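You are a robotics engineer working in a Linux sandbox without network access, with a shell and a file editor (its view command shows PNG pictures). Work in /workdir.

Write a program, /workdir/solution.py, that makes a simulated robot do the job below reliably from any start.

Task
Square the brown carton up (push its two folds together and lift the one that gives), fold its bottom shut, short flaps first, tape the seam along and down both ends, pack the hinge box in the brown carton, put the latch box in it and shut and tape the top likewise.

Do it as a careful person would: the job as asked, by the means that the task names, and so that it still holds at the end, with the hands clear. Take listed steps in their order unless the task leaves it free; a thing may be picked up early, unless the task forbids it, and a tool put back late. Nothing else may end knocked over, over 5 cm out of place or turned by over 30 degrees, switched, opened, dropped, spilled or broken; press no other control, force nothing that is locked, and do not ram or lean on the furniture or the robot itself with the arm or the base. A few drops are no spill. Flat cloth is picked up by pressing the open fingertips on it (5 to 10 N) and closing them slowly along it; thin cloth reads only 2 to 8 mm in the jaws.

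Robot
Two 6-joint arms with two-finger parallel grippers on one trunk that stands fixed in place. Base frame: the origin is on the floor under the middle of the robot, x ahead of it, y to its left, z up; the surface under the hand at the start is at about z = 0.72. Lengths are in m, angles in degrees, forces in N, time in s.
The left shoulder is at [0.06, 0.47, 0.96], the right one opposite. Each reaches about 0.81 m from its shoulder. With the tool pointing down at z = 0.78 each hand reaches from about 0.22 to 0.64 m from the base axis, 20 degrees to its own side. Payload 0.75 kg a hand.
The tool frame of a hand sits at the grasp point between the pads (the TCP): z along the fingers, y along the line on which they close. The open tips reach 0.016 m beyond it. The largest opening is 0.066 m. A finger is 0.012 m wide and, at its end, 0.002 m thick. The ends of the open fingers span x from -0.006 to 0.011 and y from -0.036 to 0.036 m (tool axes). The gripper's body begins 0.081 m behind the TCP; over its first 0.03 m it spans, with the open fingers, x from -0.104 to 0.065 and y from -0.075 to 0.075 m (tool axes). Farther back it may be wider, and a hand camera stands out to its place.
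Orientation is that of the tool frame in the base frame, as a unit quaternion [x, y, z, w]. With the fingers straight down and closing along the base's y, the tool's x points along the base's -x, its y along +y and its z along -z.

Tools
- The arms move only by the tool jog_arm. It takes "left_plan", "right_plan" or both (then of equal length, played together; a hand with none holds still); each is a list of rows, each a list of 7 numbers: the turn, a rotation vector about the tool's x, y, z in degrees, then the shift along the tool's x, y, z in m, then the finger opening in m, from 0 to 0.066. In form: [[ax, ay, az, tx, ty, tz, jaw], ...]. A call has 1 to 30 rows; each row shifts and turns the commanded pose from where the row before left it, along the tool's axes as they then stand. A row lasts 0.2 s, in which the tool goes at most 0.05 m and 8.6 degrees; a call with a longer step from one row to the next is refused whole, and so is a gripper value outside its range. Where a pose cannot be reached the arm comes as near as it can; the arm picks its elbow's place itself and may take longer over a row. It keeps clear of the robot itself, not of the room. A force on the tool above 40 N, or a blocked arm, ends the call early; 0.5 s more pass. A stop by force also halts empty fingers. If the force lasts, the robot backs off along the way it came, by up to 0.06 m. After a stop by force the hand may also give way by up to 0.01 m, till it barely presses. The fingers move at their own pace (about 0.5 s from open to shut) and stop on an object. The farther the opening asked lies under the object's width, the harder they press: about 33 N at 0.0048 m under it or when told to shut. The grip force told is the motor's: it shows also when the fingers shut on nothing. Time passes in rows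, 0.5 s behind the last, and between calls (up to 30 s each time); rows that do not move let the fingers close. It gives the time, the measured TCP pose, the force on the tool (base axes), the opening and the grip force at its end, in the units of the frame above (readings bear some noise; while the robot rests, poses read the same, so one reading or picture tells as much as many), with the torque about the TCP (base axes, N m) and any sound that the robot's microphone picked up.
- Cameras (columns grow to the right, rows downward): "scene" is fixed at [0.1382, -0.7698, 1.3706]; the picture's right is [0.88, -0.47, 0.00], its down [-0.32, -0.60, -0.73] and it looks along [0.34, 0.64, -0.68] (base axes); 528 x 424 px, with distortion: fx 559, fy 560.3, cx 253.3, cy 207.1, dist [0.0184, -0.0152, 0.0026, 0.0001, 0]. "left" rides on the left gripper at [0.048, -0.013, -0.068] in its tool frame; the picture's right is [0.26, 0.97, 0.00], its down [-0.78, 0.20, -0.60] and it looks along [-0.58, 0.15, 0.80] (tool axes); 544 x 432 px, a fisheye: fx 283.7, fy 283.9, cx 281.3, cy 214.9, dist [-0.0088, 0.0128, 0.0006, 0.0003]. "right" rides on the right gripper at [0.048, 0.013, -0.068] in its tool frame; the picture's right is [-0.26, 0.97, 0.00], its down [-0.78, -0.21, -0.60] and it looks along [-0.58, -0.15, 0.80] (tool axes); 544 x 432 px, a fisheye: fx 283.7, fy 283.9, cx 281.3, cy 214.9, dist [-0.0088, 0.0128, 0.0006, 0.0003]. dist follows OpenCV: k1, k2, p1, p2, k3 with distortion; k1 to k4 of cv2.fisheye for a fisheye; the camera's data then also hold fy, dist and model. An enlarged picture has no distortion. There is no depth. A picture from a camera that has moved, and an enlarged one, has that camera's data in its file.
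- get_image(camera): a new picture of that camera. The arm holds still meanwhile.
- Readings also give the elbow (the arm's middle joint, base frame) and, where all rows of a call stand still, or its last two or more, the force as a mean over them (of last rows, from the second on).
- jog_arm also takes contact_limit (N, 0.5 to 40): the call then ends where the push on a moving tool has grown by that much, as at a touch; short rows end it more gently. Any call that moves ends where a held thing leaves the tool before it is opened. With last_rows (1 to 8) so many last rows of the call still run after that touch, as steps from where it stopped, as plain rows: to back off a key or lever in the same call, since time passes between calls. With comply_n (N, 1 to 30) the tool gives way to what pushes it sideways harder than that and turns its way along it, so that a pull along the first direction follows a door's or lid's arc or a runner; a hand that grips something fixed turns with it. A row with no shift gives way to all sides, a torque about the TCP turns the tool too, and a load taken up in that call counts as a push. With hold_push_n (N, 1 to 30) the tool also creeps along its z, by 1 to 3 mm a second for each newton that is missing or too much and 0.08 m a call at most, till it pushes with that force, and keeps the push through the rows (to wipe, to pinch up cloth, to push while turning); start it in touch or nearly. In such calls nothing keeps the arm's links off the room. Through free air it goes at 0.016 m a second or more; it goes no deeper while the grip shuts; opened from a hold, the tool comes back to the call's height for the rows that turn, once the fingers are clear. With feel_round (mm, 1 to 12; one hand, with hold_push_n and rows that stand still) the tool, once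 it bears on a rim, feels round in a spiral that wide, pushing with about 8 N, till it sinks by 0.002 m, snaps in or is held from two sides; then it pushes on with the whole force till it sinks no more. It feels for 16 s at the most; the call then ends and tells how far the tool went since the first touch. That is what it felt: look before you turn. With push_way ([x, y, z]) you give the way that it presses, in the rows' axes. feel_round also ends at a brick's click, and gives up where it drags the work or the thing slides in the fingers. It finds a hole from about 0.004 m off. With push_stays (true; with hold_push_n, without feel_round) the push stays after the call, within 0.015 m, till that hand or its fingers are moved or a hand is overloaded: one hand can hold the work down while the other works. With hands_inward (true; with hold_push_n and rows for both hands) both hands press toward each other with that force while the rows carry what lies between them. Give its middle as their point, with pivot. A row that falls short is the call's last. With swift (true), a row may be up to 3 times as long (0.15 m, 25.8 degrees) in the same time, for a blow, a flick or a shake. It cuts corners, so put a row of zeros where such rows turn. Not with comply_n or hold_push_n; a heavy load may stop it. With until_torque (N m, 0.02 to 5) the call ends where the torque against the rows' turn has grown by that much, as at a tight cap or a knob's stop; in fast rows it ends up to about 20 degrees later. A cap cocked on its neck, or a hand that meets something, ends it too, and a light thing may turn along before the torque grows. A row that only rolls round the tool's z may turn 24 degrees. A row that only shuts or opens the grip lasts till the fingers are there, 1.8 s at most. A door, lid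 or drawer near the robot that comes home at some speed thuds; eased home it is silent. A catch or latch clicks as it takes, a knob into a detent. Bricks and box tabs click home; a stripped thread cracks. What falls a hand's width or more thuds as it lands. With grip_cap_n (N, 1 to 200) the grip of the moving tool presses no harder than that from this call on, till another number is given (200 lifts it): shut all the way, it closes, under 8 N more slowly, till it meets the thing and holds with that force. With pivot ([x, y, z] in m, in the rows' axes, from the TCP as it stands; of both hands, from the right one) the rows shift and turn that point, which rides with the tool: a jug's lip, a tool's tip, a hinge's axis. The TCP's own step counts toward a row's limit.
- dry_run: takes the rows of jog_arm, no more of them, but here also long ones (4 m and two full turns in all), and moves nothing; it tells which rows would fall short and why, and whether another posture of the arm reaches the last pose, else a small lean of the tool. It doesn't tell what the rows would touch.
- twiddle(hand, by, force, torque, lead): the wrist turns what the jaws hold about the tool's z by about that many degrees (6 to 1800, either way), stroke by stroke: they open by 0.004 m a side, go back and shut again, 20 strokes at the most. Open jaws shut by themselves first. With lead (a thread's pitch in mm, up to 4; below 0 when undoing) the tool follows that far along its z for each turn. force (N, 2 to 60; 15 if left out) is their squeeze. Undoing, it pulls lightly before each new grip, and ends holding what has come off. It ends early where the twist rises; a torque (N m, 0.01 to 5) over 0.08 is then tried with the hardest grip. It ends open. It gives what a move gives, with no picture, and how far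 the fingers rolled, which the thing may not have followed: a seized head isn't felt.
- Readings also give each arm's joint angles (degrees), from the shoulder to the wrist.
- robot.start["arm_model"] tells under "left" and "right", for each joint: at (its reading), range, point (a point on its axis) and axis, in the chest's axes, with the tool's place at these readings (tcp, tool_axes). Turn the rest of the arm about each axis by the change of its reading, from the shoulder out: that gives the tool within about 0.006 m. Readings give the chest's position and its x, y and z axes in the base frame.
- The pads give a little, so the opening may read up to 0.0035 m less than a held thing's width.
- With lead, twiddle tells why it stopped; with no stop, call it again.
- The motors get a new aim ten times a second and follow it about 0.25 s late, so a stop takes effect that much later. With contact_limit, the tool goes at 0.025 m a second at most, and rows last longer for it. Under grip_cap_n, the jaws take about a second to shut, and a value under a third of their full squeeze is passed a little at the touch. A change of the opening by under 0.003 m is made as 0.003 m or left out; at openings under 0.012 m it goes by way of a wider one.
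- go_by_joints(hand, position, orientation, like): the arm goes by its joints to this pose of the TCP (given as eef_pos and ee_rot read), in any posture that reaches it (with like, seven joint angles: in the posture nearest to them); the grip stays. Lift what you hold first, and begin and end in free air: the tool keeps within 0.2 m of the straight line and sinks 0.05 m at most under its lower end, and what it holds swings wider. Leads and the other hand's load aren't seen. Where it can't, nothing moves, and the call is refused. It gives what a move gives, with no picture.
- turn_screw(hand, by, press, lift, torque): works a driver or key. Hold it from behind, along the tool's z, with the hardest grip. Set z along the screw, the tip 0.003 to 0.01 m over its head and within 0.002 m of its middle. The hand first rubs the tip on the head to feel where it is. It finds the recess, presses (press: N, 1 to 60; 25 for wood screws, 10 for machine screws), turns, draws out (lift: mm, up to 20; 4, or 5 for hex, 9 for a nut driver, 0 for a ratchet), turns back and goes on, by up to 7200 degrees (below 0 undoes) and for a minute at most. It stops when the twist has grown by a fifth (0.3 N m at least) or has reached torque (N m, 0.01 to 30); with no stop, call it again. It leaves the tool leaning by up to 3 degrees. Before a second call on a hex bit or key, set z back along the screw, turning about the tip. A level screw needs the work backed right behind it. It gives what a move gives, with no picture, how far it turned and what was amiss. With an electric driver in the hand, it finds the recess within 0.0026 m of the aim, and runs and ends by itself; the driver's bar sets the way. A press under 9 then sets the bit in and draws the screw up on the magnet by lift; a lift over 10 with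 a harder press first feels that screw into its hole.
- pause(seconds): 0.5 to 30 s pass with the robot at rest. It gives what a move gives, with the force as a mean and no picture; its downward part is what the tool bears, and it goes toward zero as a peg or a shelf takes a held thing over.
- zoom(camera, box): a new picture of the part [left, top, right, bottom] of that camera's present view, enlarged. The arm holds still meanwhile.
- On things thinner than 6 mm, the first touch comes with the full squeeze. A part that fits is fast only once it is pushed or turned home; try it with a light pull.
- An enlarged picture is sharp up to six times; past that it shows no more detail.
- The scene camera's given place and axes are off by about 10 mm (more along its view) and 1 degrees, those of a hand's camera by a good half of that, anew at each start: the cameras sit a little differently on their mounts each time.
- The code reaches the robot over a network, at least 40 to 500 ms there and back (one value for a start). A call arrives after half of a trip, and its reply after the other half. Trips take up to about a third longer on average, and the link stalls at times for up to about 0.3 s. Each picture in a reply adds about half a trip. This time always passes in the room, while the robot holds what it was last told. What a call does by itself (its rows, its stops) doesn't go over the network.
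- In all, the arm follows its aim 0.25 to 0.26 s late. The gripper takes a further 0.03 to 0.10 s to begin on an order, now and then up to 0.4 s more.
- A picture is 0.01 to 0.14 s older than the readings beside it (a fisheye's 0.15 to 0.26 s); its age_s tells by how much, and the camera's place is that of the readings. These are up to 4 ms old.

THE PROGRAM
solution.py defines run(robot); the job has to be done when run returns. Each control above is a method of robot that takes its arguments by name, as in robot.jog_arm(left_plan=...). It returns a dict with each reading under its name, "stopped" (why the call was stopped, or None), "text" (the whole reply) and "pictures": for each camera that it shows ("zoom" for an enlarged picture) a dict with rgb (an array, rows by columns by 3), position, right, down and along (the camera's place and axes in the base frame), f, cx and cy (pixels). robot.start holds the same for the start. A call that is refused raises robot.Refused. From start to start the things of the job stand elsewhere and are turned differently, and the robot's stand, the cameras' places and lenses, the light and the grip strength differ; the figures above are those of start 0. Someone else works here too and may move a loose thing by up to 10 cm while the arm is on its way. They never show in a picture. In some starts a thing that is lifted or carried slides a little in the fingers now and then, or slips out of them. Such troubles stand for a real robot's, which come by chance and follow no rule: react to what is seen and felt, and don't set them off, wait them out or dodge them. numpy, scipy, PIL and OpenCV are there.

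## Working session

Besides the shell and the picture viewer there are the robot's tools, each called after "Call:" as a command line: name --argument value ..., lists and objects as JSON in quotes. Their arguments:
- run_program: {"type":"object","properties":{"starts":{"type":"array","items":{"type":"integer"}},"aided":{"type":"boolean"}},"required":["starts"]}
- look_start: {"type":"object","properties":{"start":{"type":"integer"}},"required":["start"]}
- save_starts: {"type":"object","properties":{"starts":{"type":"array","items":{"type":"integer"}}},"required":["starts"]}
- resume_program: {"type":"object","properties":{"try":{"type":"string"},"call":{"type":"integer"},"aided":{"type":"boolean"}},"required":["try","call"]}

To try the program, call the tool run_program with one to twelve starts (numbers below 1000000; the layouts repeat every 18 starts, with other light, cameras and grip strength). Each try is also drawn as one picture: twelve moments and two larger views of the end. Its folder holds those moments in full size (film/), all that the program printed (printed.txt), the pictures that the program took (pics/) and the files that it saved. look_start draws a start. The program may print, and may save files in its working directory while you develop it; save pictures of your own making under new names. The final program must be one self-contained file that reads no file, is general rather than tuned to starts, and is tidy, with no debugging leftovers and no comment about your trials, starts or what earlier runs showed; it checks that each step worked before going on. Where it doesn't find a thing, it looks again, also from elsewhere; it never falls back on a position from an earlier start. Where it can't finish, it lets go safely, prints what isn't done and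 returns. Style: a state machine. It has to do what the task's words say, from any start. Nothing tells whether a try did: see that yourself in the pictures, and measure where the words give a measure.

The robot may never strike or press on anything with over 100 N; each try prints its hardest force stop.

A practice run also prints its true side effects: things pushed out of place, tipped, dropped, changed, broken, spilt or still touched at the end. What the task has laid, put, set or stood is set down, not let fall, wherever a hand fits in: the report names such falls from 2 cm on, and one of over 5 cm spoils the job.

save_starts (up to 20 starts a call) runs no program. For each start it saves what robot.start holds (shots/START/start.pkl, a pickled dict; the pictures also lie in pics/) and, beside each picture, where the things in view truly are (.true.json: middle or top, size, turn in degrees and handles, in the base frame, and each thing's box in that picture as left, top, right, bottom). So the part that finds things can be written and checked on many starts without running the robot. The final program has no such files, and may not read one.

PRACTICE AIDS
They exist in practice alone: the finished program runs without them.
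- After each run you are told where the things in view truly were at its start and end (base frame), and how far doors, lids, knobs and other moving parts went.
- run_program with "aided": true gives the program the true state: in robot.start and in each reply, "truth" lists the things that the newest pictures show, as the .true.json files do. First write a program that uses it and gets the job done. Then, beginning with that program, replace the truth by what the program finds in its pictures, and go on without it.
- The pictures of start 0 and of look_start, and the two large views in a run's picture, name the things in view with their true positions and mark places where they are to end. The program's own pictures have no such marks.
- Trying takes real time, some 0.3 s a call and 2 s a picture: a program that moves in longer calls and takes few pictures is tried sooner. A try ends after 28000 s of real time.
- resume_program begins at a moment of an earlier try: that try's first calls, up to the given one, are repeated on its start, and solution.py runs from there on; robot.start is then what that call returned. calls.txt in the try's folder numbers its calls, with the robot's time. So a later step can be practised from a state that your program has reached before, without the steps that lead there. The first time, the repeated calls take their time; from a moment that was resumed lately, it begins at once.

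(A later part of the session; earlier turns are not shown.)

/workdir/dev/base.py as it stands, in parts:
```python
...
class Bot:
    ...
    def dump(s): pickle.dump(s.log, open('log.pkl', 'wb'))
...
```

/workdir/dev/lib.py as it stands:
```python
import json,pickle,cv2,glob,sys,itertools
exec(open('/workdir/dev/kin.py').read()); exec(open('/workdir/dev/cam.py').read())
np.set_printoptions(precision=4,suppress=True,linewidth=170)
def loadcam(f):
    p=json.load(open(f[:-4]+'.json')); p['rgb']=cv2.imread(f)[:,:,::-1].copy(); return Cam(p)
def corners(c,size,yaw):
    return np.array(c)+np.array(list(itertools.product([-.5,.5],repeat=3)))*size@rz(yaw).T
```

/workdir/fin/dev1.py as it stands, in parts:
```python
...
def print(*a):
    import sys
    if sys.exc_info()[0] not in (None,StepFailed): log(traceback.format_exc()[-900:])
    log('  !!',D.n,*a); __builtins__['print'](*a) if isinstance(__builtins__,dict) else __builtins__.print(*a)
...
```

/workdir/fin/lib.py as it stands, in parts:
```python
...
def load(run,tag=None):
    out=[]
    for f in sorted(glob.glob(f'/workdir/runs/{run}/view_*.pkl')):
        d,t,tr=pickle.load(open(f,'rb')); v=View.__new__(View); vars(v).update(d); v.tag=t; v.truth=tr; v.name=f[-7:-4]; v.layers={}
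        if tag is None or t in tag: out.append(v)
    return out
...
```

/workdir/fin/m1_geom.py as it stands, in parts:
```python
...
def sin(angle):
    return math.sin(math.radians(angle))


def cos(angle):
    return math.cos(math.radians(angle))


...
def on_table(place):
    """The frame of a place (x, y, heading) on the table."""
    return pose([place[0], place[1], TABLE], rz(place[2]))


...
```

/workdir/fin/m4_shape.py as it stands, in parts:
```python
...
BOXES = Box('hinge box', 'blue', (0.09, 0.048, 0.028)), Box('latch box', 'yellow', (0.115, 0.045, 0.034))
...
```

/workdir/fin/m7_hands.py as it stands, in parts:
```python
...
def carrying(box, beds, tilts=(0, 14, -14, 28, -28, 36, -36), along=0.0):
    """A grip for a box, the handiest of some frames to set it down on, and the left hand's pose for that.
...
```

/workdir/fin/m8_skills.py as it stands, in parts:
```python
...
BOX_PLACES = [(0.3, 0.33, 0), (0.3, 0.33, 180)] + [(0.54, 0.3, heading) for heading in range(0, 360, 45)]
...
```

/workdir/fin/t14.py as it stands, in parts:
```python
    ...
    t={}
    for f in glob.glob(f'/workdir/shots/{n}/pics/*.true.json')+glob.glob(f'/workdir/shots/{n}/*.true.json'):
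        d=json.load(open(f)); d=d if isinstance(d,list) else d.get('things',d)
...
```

Call:
run_program --starts '[100,101,102,103,104,105,106,107,108,109]'

```text
start 100: the program ran to its end; ended at 250 s after 153 calls; force stops 0; side effects: none; picture: runs/091_start100/film.png
truly, at the start (base frame, m): brown carton middle [0.312, -0.051, 0.722], turned -81.0 degrees; hinge box middle [0.292, 0.144, 0.734], turned 69.0 degrees; brown carton inside top [0.273, -0.058, 0.798], turned -81.0 degrees; latch box middle [0.577, 0.053, 0.737], turned -109.0 degrees; brown carton left top flap middle [0.386, -0.004, 0.728], turned to 0.0 degrees (shut 90.0, open 0.0); brown carton left wall middle [0.307, -0.017, 0.728], turned to 2.0 degrees (shut 90.0, open 0.0); brown carton front top flap middle [0.395, -0.038, 0.722], turned to 0.0 degrees (shut 90.0, open 0.0); brown carton back wall middle [0.335, -0.2, 0.731], turned to 178.0 degrees (shut 90.0, open 0.0); brown carton back top flap middle [0.418, -0.187, 0.731], turned to 0.0 degrees (shut 90.0, open 0.0); brown carton left bottom flap middle [0.228, -0.029, 0.728], turned to 0.0 degrees (shut 90.0, open 0.0); brown carton back bottom flap middle [0.252, -0.212, 0.731], turned to 0.0 degrees (shut 90.0, open 0.0); brown carton front bottom flap middle [0.229, -0.064, 0.722], turned to 0.0 degrees (shut 90.0, open 0.0); leaflet middle [0.716, -0.256, 0.853], turned -89.0 degrees
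truly, at the end (base frame, m): brown carton middle [0.312, -0.051, 0.722], turned -81.0 degrees; hinge box middle [0.298, 0.332, 0.734], turned -179.0 degrees; brown carton inside top [0.273, -0.058, 0.798], turned -81.0 degrees; latch box middle [0.653, 0.075, 0.737], turned -105.0 degrees; brown carton right wall middle [0.341, -0.234, 0.724], turned to 2.0 degrees (shut 90.0, open 0.0); red tape gun middle [0.42, -0.593, 0.749], turned 1.0 degrees; brown carton right bottom flap middle [0.262, -0.247, 0.724], turned to -0.0 degrees (shut 90.0, open 0.0); brown carton right top flap middle [0.42, -0.222, 0.724], turned to -0.0 degrees (shut 90.0, open 0.0); brown carton back wall middle [0.335, -0.2, 0.731], turned to 178.0 degrees (shut 90.0, open 0.0); brown carton back bottom flap middle [0.252, -0.212, 0.731], turned to 0.0 degrees (shut 90.0, open 0.0); brown carton back top flap middle [0.418, -0.187, 0.731], turned to 0.0 degrees (shut 90.0, open 0.0); leaflet middle [0.716, -0.256, 0.853], turned -89.0 degrees
truly, parts that move: brown carton left top flap turns from 90 (shut) to 0 (open) degrees: 0 at the start, 0 to 0 on the way, 0 at the end; brown carton left wall turns from 90 (shut) to 0 (open) degrees: 2 at the start, 2 to 2 on the way, 2 at the end; brown carton front top flap turns from 90 (shut) to 0 (open) degrees: 0 at the start, 0 to 0 on the way, 0 at the end; brown carton back wall turns from 90 (shut) to 0 (open) degrees: 178 at the start, 178 to 178 on the way, 178 at the end; brown carton back top flap turns from 90 (shut) to 0 (open) degrees: 0 at the start, 0 to 0 on the way, 0 at the end; brown carton left bottom flap turns from 90 (shut) to 0 (open) degrees: 0 at the start, 0 to 0 on the way, 0 at the end; brown carton back bottom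 flap turns from 90 (shut) to 0 (open) degrees: 0 at the start, 0 to 0 on the way, 0 at the end; brown carton front bottom flap turns from 90 (shut) to 0 (open) degrees: 0 at the start, 0 to 0 on the way, 0 at the end
While making room: the latch box is not where it was.
While making room: the latch box is out of reach.
While making room: the latch box is out of reach.
While making room: the latch box is out of reach.
While making room: the latch box is out of reach.
While making room: the latch box is out of reach.
While making room: the latch box is out of reach.
While making room: the latch box is out of reach.
While making room: the latch box is out of reach.
While making room: the latch box is out of reach.
While making room: the latch box is out of reach.
Not done: making room (at work on the bottom) and the steps after it.

start 101: the program ran to its end; ended at 893 s after 443 calls; force stops 0; side effects: none; picture: runs/091_start101/film.png
truly, at the start (base frame, m): brown carton middle [0.274, -0.051, 0.722], turned -81.0 degrees; hinge box middle [0.229, 0.2, 0.734], turned 72.0 degrees; brown carton inside top [0.235, -0.057, 0.798], turned -81.0 degrees; latch box middle [0.402, 0.185, 0.737], turned -114.0 degrees; brown carton left wall middle [0.269, -0.016, 0.728], turned to 2.0 degrees (shut 90.0, open 0.0); brown carton left top flap middle [0.348, -0.004, 0.728], turned to 0.0 degrees (shut 90.0, open 0.0); brown carton left bottom flap middle [0.19, -0.029, 0.728], turned to 0.0 degrees (shut 90.0, open 0.0); brown carton front top flap middle [0.357, -0.038, 0.722], turned to 0.0 degrees (shut 90.0, open 0.0); brown carton front bottom flap middle [0.192, -0.064, 0.722], turned to 0.0 degrees (shut 90.0, open 0.0); brown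 carton back wall middle [0.298, -0.199, 0.731], turned to 178.0 degrees (shut 90.0, open 0.0); brown carton back top flap middle [0.38, -0.186, 0.731], turned to 0.0 degrees (shut 90.0, open 0.0); brown carton back bottom flap middle [0.215, -0.212, 0.731], turned to 0.0 degrees (shut 90.0, open 0.0)
truly, at the end (base frame, m): brown carton middle [0.413, -0.08, 0.767], turned -47.0 degrees; red tape gun middle [0.378, -0.516, 0.749], turned 35.0 degrees; brown carton right top flap middle [0.407, -0.186, 0.809], turned to 90.0 degrees (shut 90.0, open 0.0); brown carton right wall middle [0.433, -0.214, 0.767], turned to 89.9 degrees (shut 90.0, open 0.0); brown carton back top flap middle [0.329, -0.159, 0.813], turned to 90.1 degrees (shut 90.0, open 0.0); brown carton back wall middle [0.301, -0.185, 0.767], turned to 90.1 degrees (shut 90.0, open 0.0); brown carton front top flap middle [0.385, -0.106, 0.813], turned to 90.3 degrees (shut 90.0, open 0.0); brown carton left top flap middle [0.307, -0.079, 0.809], turned to 90.0 degrees (shut 90.0, open 0.0); leaflet middle [0.694, -0.255, 0.853], turned -97.0 degrees; brown carton left wall middle [0.281, -0.051, 0.767], turned to 89.9 degrees (shut 90.0, open 0.0)
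truly, parts that move: brown carton left wall turns from 90 (shut) to 0 (open) degrees: 2 at the start, 2 to 135 on the way, 89.9 at the end; brown carton left top flap turns from 90 (shut) to 0 (open) degrees: 0 at the start, 0 to 144.4 on the way, 90 at the end; brown carton left bottom flap turns from 90 (shut) to 0 (open) degrees: 0 at the start, 0 to 144 on the way, 89.7 at the end; brown carton front top flap turns from 90 (shut) to 0 (open) degrees: 0 at the start, -78.7 to 90.9 on the way, 90.3 at the end; brown carton front bottom flap turns from 90 (shut) to 0 (open) degrees: 0 at the start, -40.4 to 90.6 on the way, 90 at the end; brown carton back wall turns from 90 (shut) to 0 (open) degrees: 178 at the start, 45 to 178 on the way, 90.1 at the end; brown carton back top flap turns from 90 (shut) to 0 (open) degrees: 0 at the start, -77.1 to 90.9 on the way, 90.1 at the end; brown carton back bottom flap turns from 90 (shut) to 0 (open) degrees: 0 at the start, -48.1 to 90.7 on the way, 90 at the end

start 102: the program ran to its end; ended at 953 s after 469 calls; force stops 1, the hardest at 40 N; side effects: none; picture: runs/091_start102/film.png
truly, at the start (base frame, m): brown carton middle [0.458, -0.233, 0.722], turned -72.0 degrees; hinge box middle [0.377, 0.107, 0.734], turned -113.0 degrees; brown carton inside top [0.42, -0.245, 0.798], turned -72.0 degrees; latch box middle [0.337, -0.033, 0.737], turned -12.0 degrees; brown carton back bottom flap middle [0.424, -0.401, 0.731], turned to 0.0 degrees (shut 90.0, open 0.0); brown carton right bottom flap middle [0.438, -0.434, 0.724], turned to -0.0 degrees (shut 90.0, open 0.0); brown carton back wall middle [0.504, -0.376, 0.731], turned to 178.0 degrees (shut 90.0, open 0.0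); red tape gun middle [0.453, -0.624, 0.749], turned 22.0 degrees; brown carton back top flap middle [0.584, -0.35, 0.731], turned to 0.0 degrees (shut 90.0, open 0.0); brown carton front bottom flap middle [0.378, -0.259, 0.722], turned to 0.0 degrees (shut 90.0, open 0.0); brown carton left bottom flap middle [0.371, -0.224, 0.728], turned to 0.0 degrees (shut 90.0, open 0.0); brown carton left wall middle [0.447, -0.2, 0.728], turned to 2.0 degrees (shut 90.0, open 0.0); brown carton front top flap middle [0.538, -0.207, 0.722], turned to 0.0 degrees (shut 90.0, open 0.0); brown carton left top flap middle [0.523, -0.175, 0.728], turned to 0.0 degrees (shut 90.0, open 0.0); leaflet middle [0.759, -0.228, 0.853], turned -81.0 degrees
truly, at the end (base frame, m): brown carton middle [0.416, -0.08, 0.767], turned -47.0 degrees; brown carton right top flap middle [0.41, -0.186, 0.809], turned to 90.0 degrees (shut 90.0, open 0.0); brown carton right wall middle [0.436, -0.214, 0.767], turned to 89.9 degrees (shut 90.0, open 0.0); brown carton back top flap middle [0.331, -0.158, 0.813], turned to 90.1 degrees (shut 90.0, open 0.0); brown carton back wall middle [0.303, -0.184, 0.767], turned to 90.1 degrees (shut 90.0, open 0.0); red tape gun middle [0.449, -0.623, 0.749], turned 23.0 degrees; brown carton front top flap middle [0.388, -0.106, 0.813], turned to 90.3 degrees (shut 90.0, open 0.0); brown carton left top flap middle [0.31, -0.078, 0.809], turned to 90.0 degrees (shut 90.0, open 0.0); brown carton left wall middle [0.283, -0.05, 0.767], turned to 89.9 degrees (shut 90.0, open 0.0)
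truly, parts that move: brown carton back bottom flap turns from 90 (shut) to 0 (open) degrees: 0 at the start, -50.8 to 90.8 on the way, 90 at the end; brown carton right bottom flap turns from 90 (shut) to 0 (open) degrees: -0 at the start, -0 to 144.1 on the way, 89.7 at the end; brown carton back wall turns from 90 (shut) to 0 (open) degrees: 178 at the start, 45 to 178 on the way, 90.1 at the end; brown carton back top flap turns from 90 (shut) to 0 (open) degrees: 0 at the start, -73.4 to 90.9 on the way, 90.1 at the end; brown carton front bottom flap turns from 90 (shut) to 0 (open) degrees: 0 at the start, -38.5 to 90.8 on the way, 90 at the end; brown carton left bottom flap turns from 90 (shut) to 0 (open) degrees: 0 at the start, 0 to 144.3 on the way, 89.7 at the end; brown carton left wall turns from 90 (shut) to 0 (open) degrees: 2 at the start, 2 to 135 on the way, 89.9 at the end; brown carton front top flap turns from 90 (shut) to 0 (open) degrees: 0 at the start, -77.5 to 90.9 on the way, 90.3 at the end
While taping the seam: the arm was stopped: stopped in row 2 (right hand): the force on the tool passed its limit at 40 N (the readings are from after the stop); the commanded pose is now the measured one.

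start 103: the program ran to its end; ended at 917 s after 444 calls; force stops 0; side effects: none; picture: runs/091_start103/film.png
truly, at the start (base frame, m): brown carton middle [0.465, -0.213, 0.722], turned -116.0 degrees; hinge box middle [0.296, 0.113, 0.734], turned -67.0 degrees; brown carton inside top [0.43, -0.196, 0.798], turned -116.0 degrees; latch box middle [0.436, 0.08, 0.737], turned -69.0 degrees; brown carton back bottom flap middle [0.324, -0.311, 0.731], turned to 0.0 degrees (shut 90.0, open 0.0); brown carton front bottom flap middle [0.39, -0.176, 0.722], turned to 0.0 degrees (shut 90.0, open 0.0); brown carton left bottom flap middle [0.409, -0.146, 0.728], turned to 0.0 degrees (shut 90.0, open 0.0); brown carton back wall middle [0.4, -0.348, 0.731], turned to 178.0 degrees (shut 90.0, open 0.0); brown carton left wall middle [0.481, -0.181, 0.728], turned to 2.0 degrees (shut 90.0, open 0.0); brown carton back top flap middle [0.475, -0.384, 0.731], turned to 0.0 degrees (shut 90.0, open 0.0); brown carton front top flap middle [0.541, -0.249, 0.722], turned to 0.0 degrees (shut 90.0, open 0.0); brown carton left top flap middle [0.552, -0.216, 0.728], turned to 0.0 degrees (shut 90.0, open 0.0); leaflet middle [0.737, -0.224, 0.853], turned -99.0 degrees
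truly, at the end (base frame, m): brown carton middle [0.417, -0.08, 0.767], turned -47.0 degrees; brown carton right top flap middle [0.41, -0.186, 0.809], turned to 90.0 degrees (shut 90.0, open 0.0); brown carton right wall middle [0.436, -0.214, 0.767], turned to 89.9 degrees (shut 90.0, open 0.0); brown carton back top flap middle [0.332, -0.158, 0.813], turned to 90.2 degrees (shut 90.0, open 0.0); brown carton back wall middle [0.304, -0.184, 0.767], turned to 90.1 degrees (shut 90.0, open 0.0); red tape gun middle [0.369, -0.621, 0.749], turned -1.0 degrees; brown carton front top flap middle [0.388, -0.106, 0.813], turned to 90.3 degrees (shut 90.0, open 0.0); brown carton back bottom flap middle [0.332, -0.158, 0.722], turned to 90.0 degrees (shut 90.0, open 0.0); brown carton left top flap middle [0.31, -0.078, 0.809], turned to 90.0 degrees (shut 90.0, open 0.0); brown carton left wall middle [0.284, -0.05, 0.767], turned to 89.9 degrees (shut 90.0, open 0.0); leaflet middle [0.737, -0.224, 0.853], turned -99.0 degrees
truly, parts that move: brown carton back bottom flap turns from 90 (shut) to 0 (open) degrees: 0 at the start, -48.9 to 90.7 on the way, 90 at the end; brown carton front bottom flap turns from 90 (shut) to 0 (open) degrees: 0 at the start, -41 to 90.7 on the way, 90 at the end; brown carton left bottom flap turns from 90 (shut) to 0 (open) degrees: 0 at the start, 0 to 144.1 on the way, 89.7 at the end; brown carton back wall turns from 90 (shut) to 0 (open) degrees: 178 at the start, 45 to 178 on the way, 90.1 at the end; brown carton left wall turns from 90 (shut) to 0 (open) degrees: 2 at the start, 2 to 135 on the way, 89.9 at the end; brown carton back top flap turns from 90 (shut) to 0 (open) degrees: 0 at the start, -74.6 to 90.9 on the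 way, 90.2 at the end; brown carton front top flap turns from 90 (shut) to 0 (open) degrees: 0 at the start, -76.3 to 90.9 on the way, 90.3 at the end; brown carton left top flap turns from 90 (shut) to 0 (open) degrees: 0 at the start, 0 to 144.1 on the way, 90 at the end

start 104: the program ran to its end; ended at 1193 s after 494 calls; force stops 1, the hardest at 40 N; side effects: none; picture: runs/091_start104/film.png
truly, at the start (base frame, m): brown carton middle [0.387, -0.128, 0.722], turned -86.0 degrees; hinge box middle [0.328, 0.206, 0.734], turned 45.0 degrees; brown carton inside top [0.348, -0.131, 0.798], turned -86.0 degrees; latch box middle [0.457, 0.115, 0.737], turned 118.0 degrees; brown carton back wall middle [0.397, -0.278, 0.731], turned to 178.0 degrees (shut 90.0, open 0.0); brown carton back bottom flap middle [0.313, -0.283, 0.731], turned to 0.0 degrees (shut 90.0, open 0.0); brown carton back top flap middle [0.481, -0.272, 0.731], turned to 0.0 degrees (shut 90.0, open 0.0); brown carton right wall middle [0.399, -0.313, 0.724], turned to 2.0 degrees (shut 90.0, open 0.0); brown carton right bottom flap middle [0.32, -0.318, 0.724], turned to -0.0 degrees (shut 90.0, open 0.0); brown carton right top flap middle [0.479, -0.308, 0.724], turned to -0.0 degrees (shut 90.0, open 0.0); brown carton left wall middle [0.385, -0.093, 0.728], turned to 2.0 degrees (shut 90.0, open 0.0); brown carton front bottom flap middle [0.304, -0.134, 0.722], turned to 0.0 degrees (shut 90.0, open 0.0); brown carton left bottom flap middle [0.305, -0.098, 0.728], turned to 0.0 degrees (shut 90.0, open 0.0); brown carton front top flap middle [0.471, -0.123, 0.722], turned to 0.0 degrees (shut 90.0, open 0.0); brown carton left top flap middle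 [0.465, -0.088, 0.728], turned to 0.0 degrees (shut 90.0, open 0.0); red tape gun middle [0.502, -0.526, 0.749], turned 20.0 degrees
truly, at the end (base frame, m): brown carton middle [0.418, -0.083, 0.767], turned -47.0 degrees; brown carton right top flap middle [0.412, -0.19, 0.809], turned to 90.0 degrees (shut 90.0, open 0.0); brown carton right wall middle [0.438, -0.218, 0.767], turned to 89.8 degrees (shut 90.0, open 0.0); brown carton back top flap middle [0.333, -0.162, 0.813], turned to 90.2 degrees (shut 90.0, open 0.0); red tape gun middle [0.497, -0.529, 0.749], turned 20.0 degrees; brown carton back wall middle [0.305, -0.188, 0.767], turned to 90.2 degrees (shut 90.0, open 0.0); brown carton front top flap middle [0.39, -0.109, 0.813], turned to 90.3 degrees (shut 90.0, open 0.0); brown carton left top flap middle [0.311, -0.082, 0.809], turned to 90.0 degrees (shut 90.0, open 0.0); brown carton left wall middle [0.285, -0.054, 0.767], turned to 89.8 degrees (shut 90.0, open 0.0)
truly, parts that move: brown carton back wall turns from 90 (shut) to 0 (open) degrees: 178 at the start, 45 to 178 on the way, 90.2 at the end; brown carton back bottom flap turns from 90 (shut) to 0 (open) degrees: 0 at the start, -50.6 to 90.7 on the way, 90 at the end; brown carton back top flap turns from 90 (shut) to 0 (open) degrees: 0 at the start, -76.6 to 90.9 on the way, 90.2 at the end; brown carton right wall turns from 90 (shut) to 0 (open) degrees: 2 at the start, 2 to 135 on the way, 89.8 at the end; brown carton right bottom flap turns from 90 (shut) to 0 (open) degrees: -0 at the start, -0 to 144.3 on the way, 89.7 at the end; brown carton right top flap turns from 90 (shut) to 0 (open) degrees: -0 at the start, -0 to 144.2 on the way, 90 at the end; brown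 carton left wall turns from 90 (shut) to 0 (open) degrees: 2 at the start, 2 to 135 on the way, 89.8 at the end; brown carton front bottom flap turns from 90 (shut) to 0 (open) degrees: 0 at the start, -45 to 90.7 on the way, 90 at the end
While taping the seam: the arm was stopped: stopped in row 15 (left hand): the force on the tool passed its limit at 40 N (the readings are from after the stop); the commanded pose is now the measured one.

start 105: the program ran to its end; ended at 909 s after 447 calls; force stops 0; side effects: none; picture: runs/091_start105/film.png
truly, at the start (base frame, m): brown carton middle [0.487, -0.049, 0.722], turned -96.0 degrees; hinge box middle [0.288, 0.204, 0.734], turned -111.0 degrees; brown carton inside top [0.448, -0.045, 0.798], turned -96.0 degrees; latch box middle [0.478, 0.154, 0.737], turned 143.0 degrees; brown carton back bottom flap middle [0.388, -0.189, 0.731], turned to 0.0 degrees (shut 90.0, open 0.0); brown carton front bottom flap middle [0.404, -0.04, 0.722], turned to 0.0 degrees (shut 90.0, open 0.0); brown carton back wall middle [0.471, -0.198, 0.731], turned to 178.0 degrees (shut 90.0, open 0.0); brown carton left bottom flap middle [0.411, -0.006, 0.728], turned to 0.0 degrees (shut 90.0, open 0.0); brown carton left wall middle [0.491, -0.014, 0.728], turned to 2.0 degrees (shut 90.0, open 0.0); brown carton back top flap middle [0.555, -0.207, 0.731], turned to 0.0 degrees (shut 90.0, open 0.0); brown carton front top flap middle [0.57, -0.058, 0.722], turned to 0.0 degrees (shut 90.0, open 0.0); brown carton left top flap middle [0.57, -0.022, 0.728], turned to 0.0 degrees (shut 90.0, open 0.0)
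truly, at the end (base frame, m): brown carton middle [0.415, -0.084, 0.767], turned -47.0 degrees; red tape gun middle [0.436, -0.495, 0.749], turned 25.0 degrees; brown carton right top flap middle [0.409, -0.19, 0.809], turned to 90.0 degrees (shut 90.0, open 0.0); brown carton right wall middle [0.435, -0.218, 0.767], turned to 90.0 degrees (shut 90.0, open 0.0); brown carton back top flap middle [0.33, -0.162, 0.813], turned to 90.2 degrees (shut 90.0, open 0.0); brown carton back wall middle [0.302, -0.188, 0.767], turned to 90.0 degrees (shut 90.0, open 0.0); brown carton front top flap middle [0.387, -0.11, 0.813], turned to 90.3 degrees (shut 90.0, open 0.0); brown carton left top flap middle [0.309, -0.082, 0.809], turned to 90.0 degrees (shut 90.0, open 0.0); brown carton left wall middle [0.283, -0.054, 0.767], turned to 90.0 degrees (shut 90.0, open 0.0)
truly, parts that move: brown carton back bottom flap turns from 90 (shut) to 0 (open) degrees: 0 at the start, -49.2 to 90.7 on the way, 90 at the end; brown carton front bottom flap turns from 90 (shut) to 0 (open) degrees: 0 at the start, -42.1 to 90.7 on the way, 90 at the end; brown carton back wall turns from 90 (shut) to 0 (open) degrees: 178 at the start, 45 to 178 on the way, 90 at the end; brown carton left bottom flap turns from 90 (shut) to 0 (open) degrees: 0 at the start, 0 to 144.3 on the way, 89.7 at the end; brown carton left wall turns from 90 (shut) to 0 (open) degrees: 2 at the start, 2 to 135 on the way, 90 at the end; brown carton back top flap turns from 90 (shut) to 0 (open) degrees: 0 at the start, -75.1 to 90.8 on the way, 90.2 at the end; brown carton front top flap turns from 90 (shut) to 0 (open) degrees: 0 at the start, -74.7 to 90.8 on the way, 90.3 at the end; brown carton left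 top flap turns from 90 (shut) to 0 (open) degrees: 0 at the start, 0 to 144.3 on the way, 90 at the end

start 106: the program ran to its end; ended at 896 s after 446 calls; force stops 0; side effects: none; picture: runs/091_start106/film.png
truly, at the start (base frame, m): brown carton middle [0.446, -0.069, 0.722], turned -94.0 degrees; hinge box middle [0.354, 0.2, 0.734], turned 77.0 degrees; brown carton inside top [0.406, -0.067, 0.798], turned -94.0 degrees; latch box middle [0.262, 0.235, 0.737], turned 85.0 degrees; brown carton back bottom flap middle [0.352, -0.213, 0.731], turned to 0.0 degrees (shut 90.0, open 0.0); brown carton front bottom flap middle [0.362, -0.064, 0.722], turned to 0.0 degrees (shut 90.0, open 0.0); brown carton back wall middle [0.436, -0.219, 0.731], turned to 178.0 degrees (shut 90.0, open 0.0); brown carton left bottom flap middle [0.368, -0.029, 0.728], turned to 0.0 degrees (shut 90.0, open 0.0); brown carton left wall middle [0.448, -0.034, 0.728], turned to 2.0 degrees (shut 90.0, open 0.0); brown carton back top flap middle [0.519, -0.225, 0.731], turned to 0.0 degrees (shut 90.0, open 0.0); brown carton left top flap middle [0.528, -0.04, 0.728], turned to 0.0 degrees (shut 90.0, open 0.0); brown carton front top flap middle [0.529, -0.075, 0.722], turned to 0.0 degrees (shut 90.0, open 0.0); folding rule middle [0.78, 0.31, 0.737], turned -92.0 degrees
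truly, at the end (base frame, m): brown carton middle [0.418, -0.08, 0.767], turned -47.0 degrees; red tape gun middle [0.401, -0.509, 0.749], turned 10.0 degrees; brown carton right top flap middle [0.412, -0.187, 0.809], turned to 90.0 degrees (shut 90.0, open 0.0); brown carton right wall middle [0.438, -0.215, 0.767], turned to 89.9 degrees (shut 90.0, open 0.0); brown carton back top flap middle [0.333, -0.159, 0.813], turned to 90.2 degrees (shut 90.0, open 0.0); brown carton back wall middle [0.305, -0.185, 0.767], turned to 90.1 degrees (shut 90.0, open 0.0); brown carton front top flap middle [0.39, -0.106, 0.813], turned to 90.3 degrees (shut 90.0, open 0.0); brown carton left top flap middle [0.312, -0.079, 0.809], turned to 90.0 degrees (shut 90.0, open 0.0); brown carton left wall middle [0.286, -0.051, 0.767], turned to 89.9 degrees (shut 90.0, open 0.0)
truly, parts that move: brown carton back bottom flap turns from 90 (shut) to 0 (open) degrees: 0 at the start, -49.2 to 90.8 on the way, 90 at the end; brown carton front bottom flap turns from 90 (shut) to 0 (open) degrees: 0 at the start, -41.1 to 90.8 on the way, 90 at the end; brown carton back wall turns from 90 (shut) to 0 (open) degrees: 178 at the start, 45 to 178 on the way, 90.1 at the end; brown carton left bottom flap turns from 90 (shut) to 0 (open) degrees: 0 at the start, 0 to 144.4 on the way, 89.7 at the end; brown carton left wall turns from 90 (shut) to 0 (open) degrees: 2 at the start, 2 to 135 on the way, 89.9 at the end; brown carton back top flap turns from 90 (shut) to 0 (open) degrees: 0 at the start, -74.3 to 91 on the way, 90.2 at the end; brown carton left top flap turns from 90 (shut) to 0 (open) degrees: 0 at the start, 0 to 144.3 on the way, 90 at the end; brown carton front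 top flap turns from 90 (shut) to 0 (open) degrees: 0 at the start, -77.6 to 91 on the way, 90.3 at the end

start 107: the program ran to its end; ended at 967 s after 452 calls; force stops 0; side effects: none; picture: runs/091_start107/film.png
truly, at the start (base frame, m): brown carton middle [0.391, 0.005, 0.722], turned -112.0 degrees; hinge box middle [0.452, 0.212, 0.734], turned 82.0 degrees; brown carton inside top [0.354, 0.02, 0.798], turned -112.0 degrees; latch box middle [0.561, 0.331, 0.737], turned -9.0 degrees; brown carton left bottom flap middle [0.33, 0.068, 0.728], turned to 0.0 degrees (shut 90.0, open 0.0); brown carton back bottom flap middle [0.257, -0.103, 0.731], turned to 0.0 degrees (shut 90.0, open 0.0); brown carton front bottom flap middle [0.313, 0.036, 0.722], turned to 0.0 degrees (shut 90.0, open 0.0); brown carton left wall middle [0.404, 0.038, 0.728], turned to 2.0 degrees (shut 90.0, open 0.0); brown carton back wall middle [0.335, -0.134, 0.731], turned to 178.0 degrees (shut 90.0, open 0.0); brown carton right bottom flap middle [0.247, -0.137, 0.724], turned to -0.0 degrees (shut 90.0, open 0.0); brown carton right wall middle [0.321, -0.167, 0.724], turned to 2.0 degrees (shut 90.0, open 0.0); brown carton back top flap middle [0.412, -0.165, 0.731], turned to 0.0 degrees (shut 90.0, open 0.0); brown carton left top flap middle [0.478, 0.008, 0.728], turned to 0.0 degrees (shut 90.0, open 0.0); brown carton front top flap middle [0.468, -0.026, 0.722], turned to 0.0 degrees (shut 90.0, open 0.0); brown carton right top flap middle [0.396, -0.196, 0.724], turned to -0.0 degrees (shut 90.0, open 0.0)
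truly, at the end (base frame, m): brown carton middle [0.409, -0.08, 0.767], turned -47.0 degrees; red tape gun middle [0.421, -0.436, 0.749], turned -3.0 degrees; brown carton right top flap middle [0.402, -0.186, 0.809], turned to 90.0 degrees (shut 90.0, open 0.0); brown carton right wall middle [0.428, -0.214, 0.767], turned to 90.0 degrees (shut 90.0, open 0.0); brown carton back top flap middle [0.324, -0.157, 0.813], turned to 90.0 degrees (shut 90.0, open 0.0); brown carton back wall middle [0.296, -0.183, 0.767], turned to 90.0 degrees (shut 90.0, open 0.0); brown carton front top flap middle [0.381, -0.105, 0.813], turned to 90.3 degrees (shut 90.0, open 0.0); brown carton left top flap middle [0.303, -0.077, 0.809], turned to 90.0 degrees (shut 90.0, open 0.0); brown carton left wall middle [0.277, -0.049, 0.767], turned to 90.0 degrees (shut 90.0, open 0.0)
truly, parts that move: brown carton left bottom flap turns from 90 (shut) to 0 (open) degrees: 0 at the start, 0 to 144.1 on the way, 89.7 at the end; brown carton back bottom flap turns from 90 (shut) to 0 (open) degrees: 0 at the start, -50.7 to 90.7 on the way, 90 at the end; brown carton front bottom flap turns from 90 (shut) to 0 (open) degrees: 0 at the start, -40.7 to 90.7 on the way, 90 at the end; brown carton left wall turns from 90 (shut) to 0 (open) degrees: 2 at the start, 2 to 135 on the way, 90 at the end; brown carton back wall turns from 90 (shut) to 0 (open) degrees: 178 at the start, 45 to 178 on the way, 90 at the end; brown carton right bottom flap turns from 90 (shut) to 0 (open) degrees: -0 at the start, -0 to 144.2 on the way, 89.7 at the end; brown carton right wall turns from 90 (shut) to 0 (open) degrees: 2 at the start, 2 to 135 on the way, 90 at the end; brown carton back top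 flap turns from 90 (shut) to 0 (open) degrees: 0 at the start, -78.4 to 91.1 on the way, 90 at the end

start 108: the program ran to its end; ended at 926 s after 445 calls; force stops 0; side effects: none; picture: runs/091_start108/film.png
truly, at the start (base frame, m): brown carton middle [0.32, -0.135, 0.722], turned -90.0 degrees; hinge box middle [0.394, 0.201, 0.734], turned -170.0 degrees; brown carton inside top [0.28, -0.135, 0.798], turned -90.0 degrees; latch box middle [0.444, 0.1, 0.737], turned 175.0 degrees; brown carton back top flap middle [0.404, -0.285, 0.731], turned to 0.0 degrees (shut 90.0, open 0.0); brown carton right top flap middle [0.4, -0.32, 0.724], turned to -0.0 degrees (shut 90.0, open 0.0); brown carton front top flap middle [0.404, -0.135, 0.722], turned to 0.0 degrees (shut 90.0, open 0.0); brown carton back wall middle [0.32, -0.285, 0.731], turned to 178.0 degrees (shut 90.0, open 0.0); brown carton left top flap middle [0.4, -0.1, 0.728], turned to 0.0 degrees (shut 90.0, open 0.0); brown carton right wall middle [0.32, -0.32, 0.724], turned to 2.0 degrees (shut 90.0, open 0.0); brown carton left wall middle [0.32, -0.1, 0.728], turned to 2.0 degrees (shut 90.0, open 0.0); leaflet middle [0.699, -0.21, 0.853], turned -90.0 degrees; brown carton back bottom flap middle [0.236, -0.285, 0.731], turned to 0.0 degrees (shut 90.0, open 0.0); brown carton right bottom flap middle [0.24, -0.32, 0.724], turned to -0.0 degrees (shut 90.0, open 0.0); brown carton front bottom flap middle [0.236, -0.135, 0.722], turned to 0.0 degrees (shut 90.0, open 0.0); brown carton left bottom flap middle [0.24, -0.1, 0.728], turned to 0.0 degrees (shut 90.0, open 0.0)
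truly, at the end (base frame, m): brown carton middle [0.413, -0.083, 0.767], turned -48.0 degrees; brown carton right top flap middle [0.406, -0.189, 0.809], turned to 90.0 degrees (shut 90.0, open 0.0); red tape gun middle [0.354, -0.557, 0.749], turned 10.0 degrees; brown carton right wall middle [0.431, -0.218, 0.767], turned to 90.0 degrees (shut 90.0, open 0.0); brown carton back top flap middle [0.328, -0.161, 0.813], turned to 90.2 degrees (shut 90.0, open 0.0); brown carton back wall middle [0.299, -0.186, 0.767], turned to 90.0 degrees (shut 90.0, open 0.0); brown carton front top flap middle [0.385, -0.109, 0.813], turned to 90.3 degrees (shut 90.0, open 0.0); brown carton left top flap middle [0.307, -0.08, 0.809], turned to 90.0 degrees (shut 90.0, open 0.0); brown carton left wall middle [0.281, -0.052, 0.767], turned to 90.0 degrees (shut 90.0, open 0.0); leaflet middle [0.699, -0.21, 0.853], turned -90.0 degrees
truly, parts that move: brown carton back top flap turns from 90 (shut) to 0 (open) degrees: 0 at the start, -76.5 to 91 on the way, 90.2 at the end; brown carton right top flap turns from 90 (shut) to 0 (open) degrees: -0 at the start, -0 to 144.1 on the way, 90 at the end; brown carton front top flap turns from 90 (shut) to 0 (open) degrees: 0 at the start, -74.6 to 91 on the way, 90.3 at the end; brown carton back wall turns from 90 (shut) to 0 (open) degrees: 178 at the start, 45 to 178 on the way, 90 at the end; brown carton left top flap turns from 90 (shut) to 0 (open) degrees: 0 at the start, 0 to 144.2 on the way, 90 at the end; brown carton right wall turns from 90 (shut) to 0 (open) degrees: 2 at the start, 2 to 135 on the way, 90 at the end; brown carton left wall turns from 90 (shut) to 0 (open) degrees: 2 at the start, 2 to 135 on the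 way, 90 at the end; brown carton back bottom flap turns from 90 (shut) to 0 (open) degrees: 0 at the start, -51 to 90.7 on the way, 90 at the end
While taping the seam: the arm was stopped: stopped in row 9 (right hand): the held thing left the tool; the commanded pose is now the measured one.

start 109: the program ran to its end; ended at 1011 s after 451 calls; force stops 0; side effects: none; picture: runs/091_start109/film.png
truly, at the start (base frame, m): brown carton middle [0.456, -0.131, 0.722], turned -95.0 degrees; hinge box middle [0.26, 0.11, 0.734], turned 26.0 degrees; brown carton inside top [0.417, -0.128, 0.798], turned -95.0 degrees; latch box middle [0.458, 0.136, 0.737], turned -142.0 degrees; brown carton back wall middle [0.442, -0.281, 0.731], turned to 178.0 degrees (shut 90.0, open 0.0); brown carton back bottom flap middle [0.359, -0.273, 0.731], turned to 0.0 degrees (shut 90.0, open 0.0); brown carton back top flap middle [0.526, -0.288, 0.731], turned to 0.0 degrees (shut 90.0, open 0.0); brown carton front bottom flap middle [0.373, -0.123, 0.722], turned to 0.0 degrees (shut 90.0, open 0.0); brown carton left wall middle [0.46, -0.096, 0.728], turned to 2.0 degrees (shut 90.0, open 0.0); brown carton left bottom flap middle [0.38, -0.089, 0.728], turned to 0.0 degrees (shut 90.0, open 0.0); brown carton front top flap middle [0.54, -0.139, 0.722], turned to 0.0 degrees (shut 90.0, open 0.0); brown carton left top flap middle [0.539, -0.104, 0.728], turned to 0.0 degrees (shut 90.0, open 0.0); leaflet middle [0.709, -0.19, 0.853], turned -104.0 degrees; red tape gun middle [0.385, -0.468, 0.749], turned 16.0 degrees
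truly, at the end (base frame, m): brown carton middle [0.412, -0.084, 0.767], turned -48.0 degrees; red tape gun middle [0.386, -0.472, 0.749], turned 15.0 degrees; brown carton right top flap middle [0.405, -0.19, 0.809], turned to 90.0 degrees (shut 90.0, open 0.0); brown carton right wall middle [0.431, -0.219, 0.767], turned to 89.9 degrees (shut 90.0, open 0.0); brown carton back top flap middle [0.327, -0.162, 0.813], turned to 90.2 degrees (shut 90.0, open 0.0); brown carton back wall middle [0.299, -0.188, 0.767], turned to 90.1 degrees (shut 90.0, open 0.0); brown carton front top flap middle [0.384, -0.11, 0.813], turned to 90.3 degrees (shut 90.0, open 0.0); brown carton left top flap middle [0.305, -0.082, 0.809], turned to 90.0 degrees (shut 90.0, open 0.0); brown carton left wall middle [0.28, -0.054, 0.767], turned to 89.9 degrees (shut 90.0, open 0.0)
truly, parts that move: brown carton back wall turns from 90 (shut) to 0 (open) degrees: 178 at the start, 45 to 178 on the way, 90.1 at the end; brown carton back bottom flap turns from 90 (shut) to 0 (open) degrees: 0 at the start, -48.5 to 90.7 on the way, 90 at the end; brown carton back top flap turns from 90 (shut) to 0 (open) degrees: 0 at the start, -75.3 to 90.9 on the way, 90.2 at the end; brown carton front bottom flap turns from 90 (shut) to 0 (open) degrees: 0 at the start, -43 to 90.7 on the way, 90 at the end; brown carton left wall turns from 90 (shut) to 0 (open) degrees: 2 at the start, 2 to 135 on the way, 89.9 at the end; brown carton left bottom flap turns from 90 (shut) to 0 (open) degrees: 0 at the start, 0 to 143.9 on the way, 89.7 at the end; brown carton front top flap turns from 90 (shut) to 0 (open) degrees: 0 at the start, -75.4 to 90.9 on the way, 90.3 at the end; brown carton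 left top flap turns from 90 (shut) to 0 (open) degrees: 0 at the start, 0 to 144 on the way, 90 at the end
```

View /workdir/runs/091_start100/film.png

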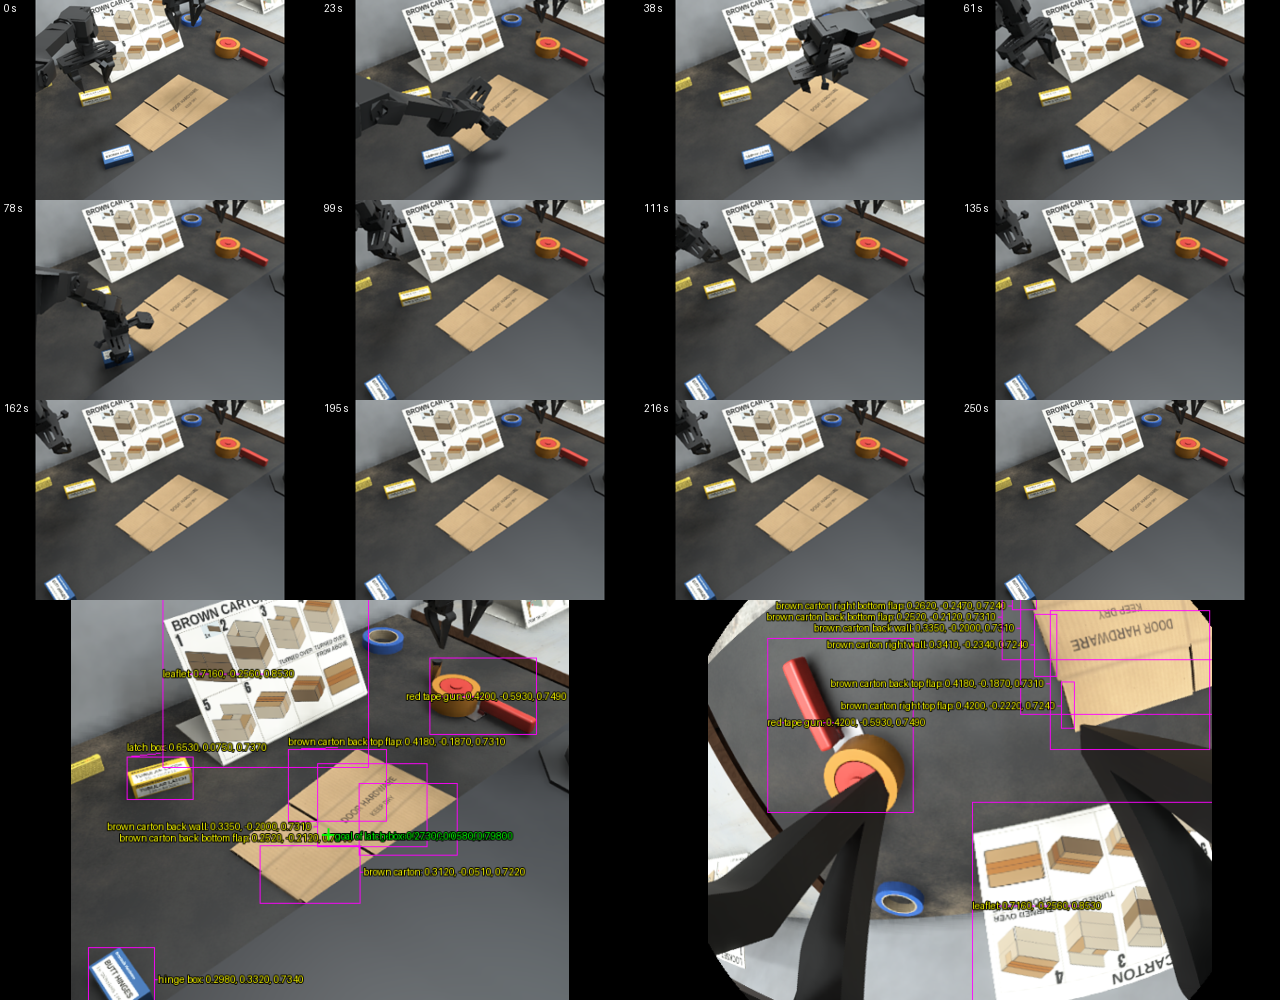

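```bash
cd /workdir/runs; cp /workdir/solution.py /workdir/fin/solution_091.txt; ls 091_start102 091_start102/film; ls 091_start102/pics | head -5; ls 091_start102/pics | wc -l; sed -n 1,6p 091_start102/calls.txt; for s in 102 104 108; do grep -n -i -E "stop|pause" 091_start$s/calls.txt | cut -c1-120 | tr '\n' ';'; echo; done
```

```text
091_start102:
calls.txt
film
film.png
pics
printed.txt
solution.py

091_start102/film:
00_0s.png
01_46s.png
02_77s.png
03_114s.png
04_163s.png
05_211s.png
06_308s.png
07_391s.png
08_547s.png
09_761s.png
10_844s.png
11_953s.png
000_left.json
000_left.png
000_right.json
000_right.png
000_scene.json
208
1 2.8 s jog_arm
2 5.7 s jog_arm
3 5.8 s get_image
4 9.0 s jog_arm
5 9.1 s get_image
6 13.1 s jog_arm
164:164 324.4 s pause;185:185 367.9 s pause;195:195 390.8 s pause;206:206 416.6 s pause;305:305 628.9 s pause;364:364 732.0 s pause;375:375 758.6 s pause;439:439 895.1 s pause;
147:147 342.1 s pause;168:168 394.0 s pause;178:178 421.1 s pause;189:189 451.5 s pause;288:288 701.5 s pause;346:346 827.5 s pause;357:357 857.9 s pause;393:393 941.6 s pause;
145:145 289.0 s pause;166:166 333.7 s pause;176:176 357.3 s pause;187:187 383.4 s pause;287:287 602.2 s pause;345:345 706.3 s pause;356:356 733.6 s pause;417:417 871.1 s pause;
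```

```bash
cd /workdir/fin; export OMP_NUM_THREADS=1; cat > t18.py <<'E'
from lib import *
rng=np.random.default_rng(0); L=[]
for n in range(18):
    T={}
    for f in glob.glob(f'/workdir/shots/{n}/pics/*.true.json'):
        d=json.load(open(f)); d=d if isinstance(d,list) else d.get('things',d.get('truth'))
        for t in d: T[t['name']]=t
    L.append(T)
pickle.dump(L,open('layouts.pkl','wb'))
print(sorted({k for T in L for k in T if 'carton' not in k}))
for n,T in enumerate(L):
    o=[]
    for b in BOXES:
        if b.name not in T: o.append('?'); continue
        t=T[b.name]; bad=0; N=12
        D=math.dist(t['centre'][:2],(0.06,0.47))
        if D>0.5 or D<0.33:
          for k in range(N):
            a=k*30; p=(t['centre'][0]+0.09*cos(a),t['centre'][1]+0.09*sin(a),t['yaw'])
            try: carrying(replace(b,place=p),[on_table(BOX_PLACES[2]),on_table(BOX_PLACES[6]),on_table(BOX_PLACES[4]),on_table(BOX_PLACES[8])])
            except StepFailed: bad+=1
        o.append('%s %.2f %.2f %d D %.2f bad %d'%(b.name[0],*t['centre'][:2],t['yaw'],D,bad))
    print(n,*o,'| leaflet',T.get('leaflet',{}).get('centre'),T.get('leaflet',{}).get('yaw'),'rule',T.get('folding rule',{}).get('centre'))
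print(L[0]['leaflet'])
E
python3 t18.py
```

```text
['folding rule', 'hinge box', 'latch box', 'leaflet', 'red tape gun']
0 h 0.39 0.20 -170 D 0.43 bad 0 l 0.44 0.10 175 D 0.53 bad 0 | leaflet [0.699, -0.21, 0.853] -90.0 rule None
1 h 0.26 0.11 26 D 0.41 bad 0 l 0.46 0.14 -142 D 0.52 bad 0 | leaflet [0.709, -0.19, 0.853] -104.0 rule None
2 h 0.29 0.15 -122 D 0.39 bad 0 l 0.49 0.17 62 D 0.52 bad 0 | leaflet [0.733, -0.05, 0.853] -82.0 rule None
3 h 0.35 0.05 33 D 0.51 bad 0 l 0.49 0.14 -133 D 0.55 bad 0 | leaflet [0.702, -0.236, 0.853] -101.0 rule None
4 h 0.29 0.21 125 D 0.35 bad 0 l 0.48 0.16 -110 D 0.52 bad 0 | leaflet [0.699, -0.21, 0.853] -90.0 rule [0.73, 0.26, 0.737]
5 h 0.29 0.06 -35 D 0.48 bad 0 l 0.28 0.20 -126 D 0.35 bad 0 | leaflet None None rule None
6 h 0.41 0.12 110 D 0.49 bad 0 l 0.56 0.01 130 D 0.68 bad 5 | leaflet None None rule None
7 h 0.35 0.10 70 D 0.47 bad 0 l 0.46 0.12 69 D 0.53 bad 0 | leaflet [0.731, -0.306, 0.853] -92.0 rule None
8 h 0.32 0.32 80 D 0.30 bad 0 l 0.42 0.20 -90 D 0.44 bad 0 | leaflet None None rule None
9 h 0.40 0.04 64 D 0.55 bad 0 l 0.52 0.06 -109 D 0.62 bad 3 | leaflet [0.751, -0.267, 0.853] -91.0 rule None
10 h 0.29 0.14 69 D 0.40 bad 0 l 0.58 0.05 -109 D 0.66 bad 5 | leaflet [0.716, -0.256, 0.853] -89.0 rule None
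11 h 0.23 0.20 72 D 0.32 bad 5 l 0.40 0.18 -114 D 0.45 bad 0 | leaflet [0.694, -0.255, 0.853] -97.0 rule None
12 h 0.38 0.11 -113 D 0.48 bad 0 l 0.34 -0.03 -12 D 0.57 bad 0 | leaflet None None rule None
13 h 0.30 0.11 -67 D 0.43 bad 0 l 0.44 0.08 -69 D 0.54 bad 0 | leaflet [0.737, -0.224, 0.853] -99.0 rule None
14 h 0.33 0.21 45 D 0.38 bad 0 l 0.46 0.12 118 D 0.53 bad 0 | leaflet [0.786, -0.133, 0.853] -93.0 rule None
15 h 0.29 0.20 -111 D 0.35 bad 0 l 0.48 0.15 143 D 0.52 bad 0 | leaflet None None rule None
16 h 0.35 0.20 77 D 0.40 bad 0 l 0.26 0.23 85 D 0.31 bad 3 | leaflet [0.749, -0.16, 0.853] -90.0 rule None
17 h 0.45 0.21 82 D 0.47 bad 0 l 0.56 0.33 -9 D 0.52 bad 0 | leaflet [0.713, -0.085, 0.853] -83.0 rule None
{'name': 'leaflet', 'centre': [0.699, -0.21, 0.853], 'size': [0.42, 0.193, 0.265], 'yaw': -90.0, 'tilt': 0, 'foot_top_z': [0.72, 0.985], 'box': [-44, 218, 204, 426]}
```

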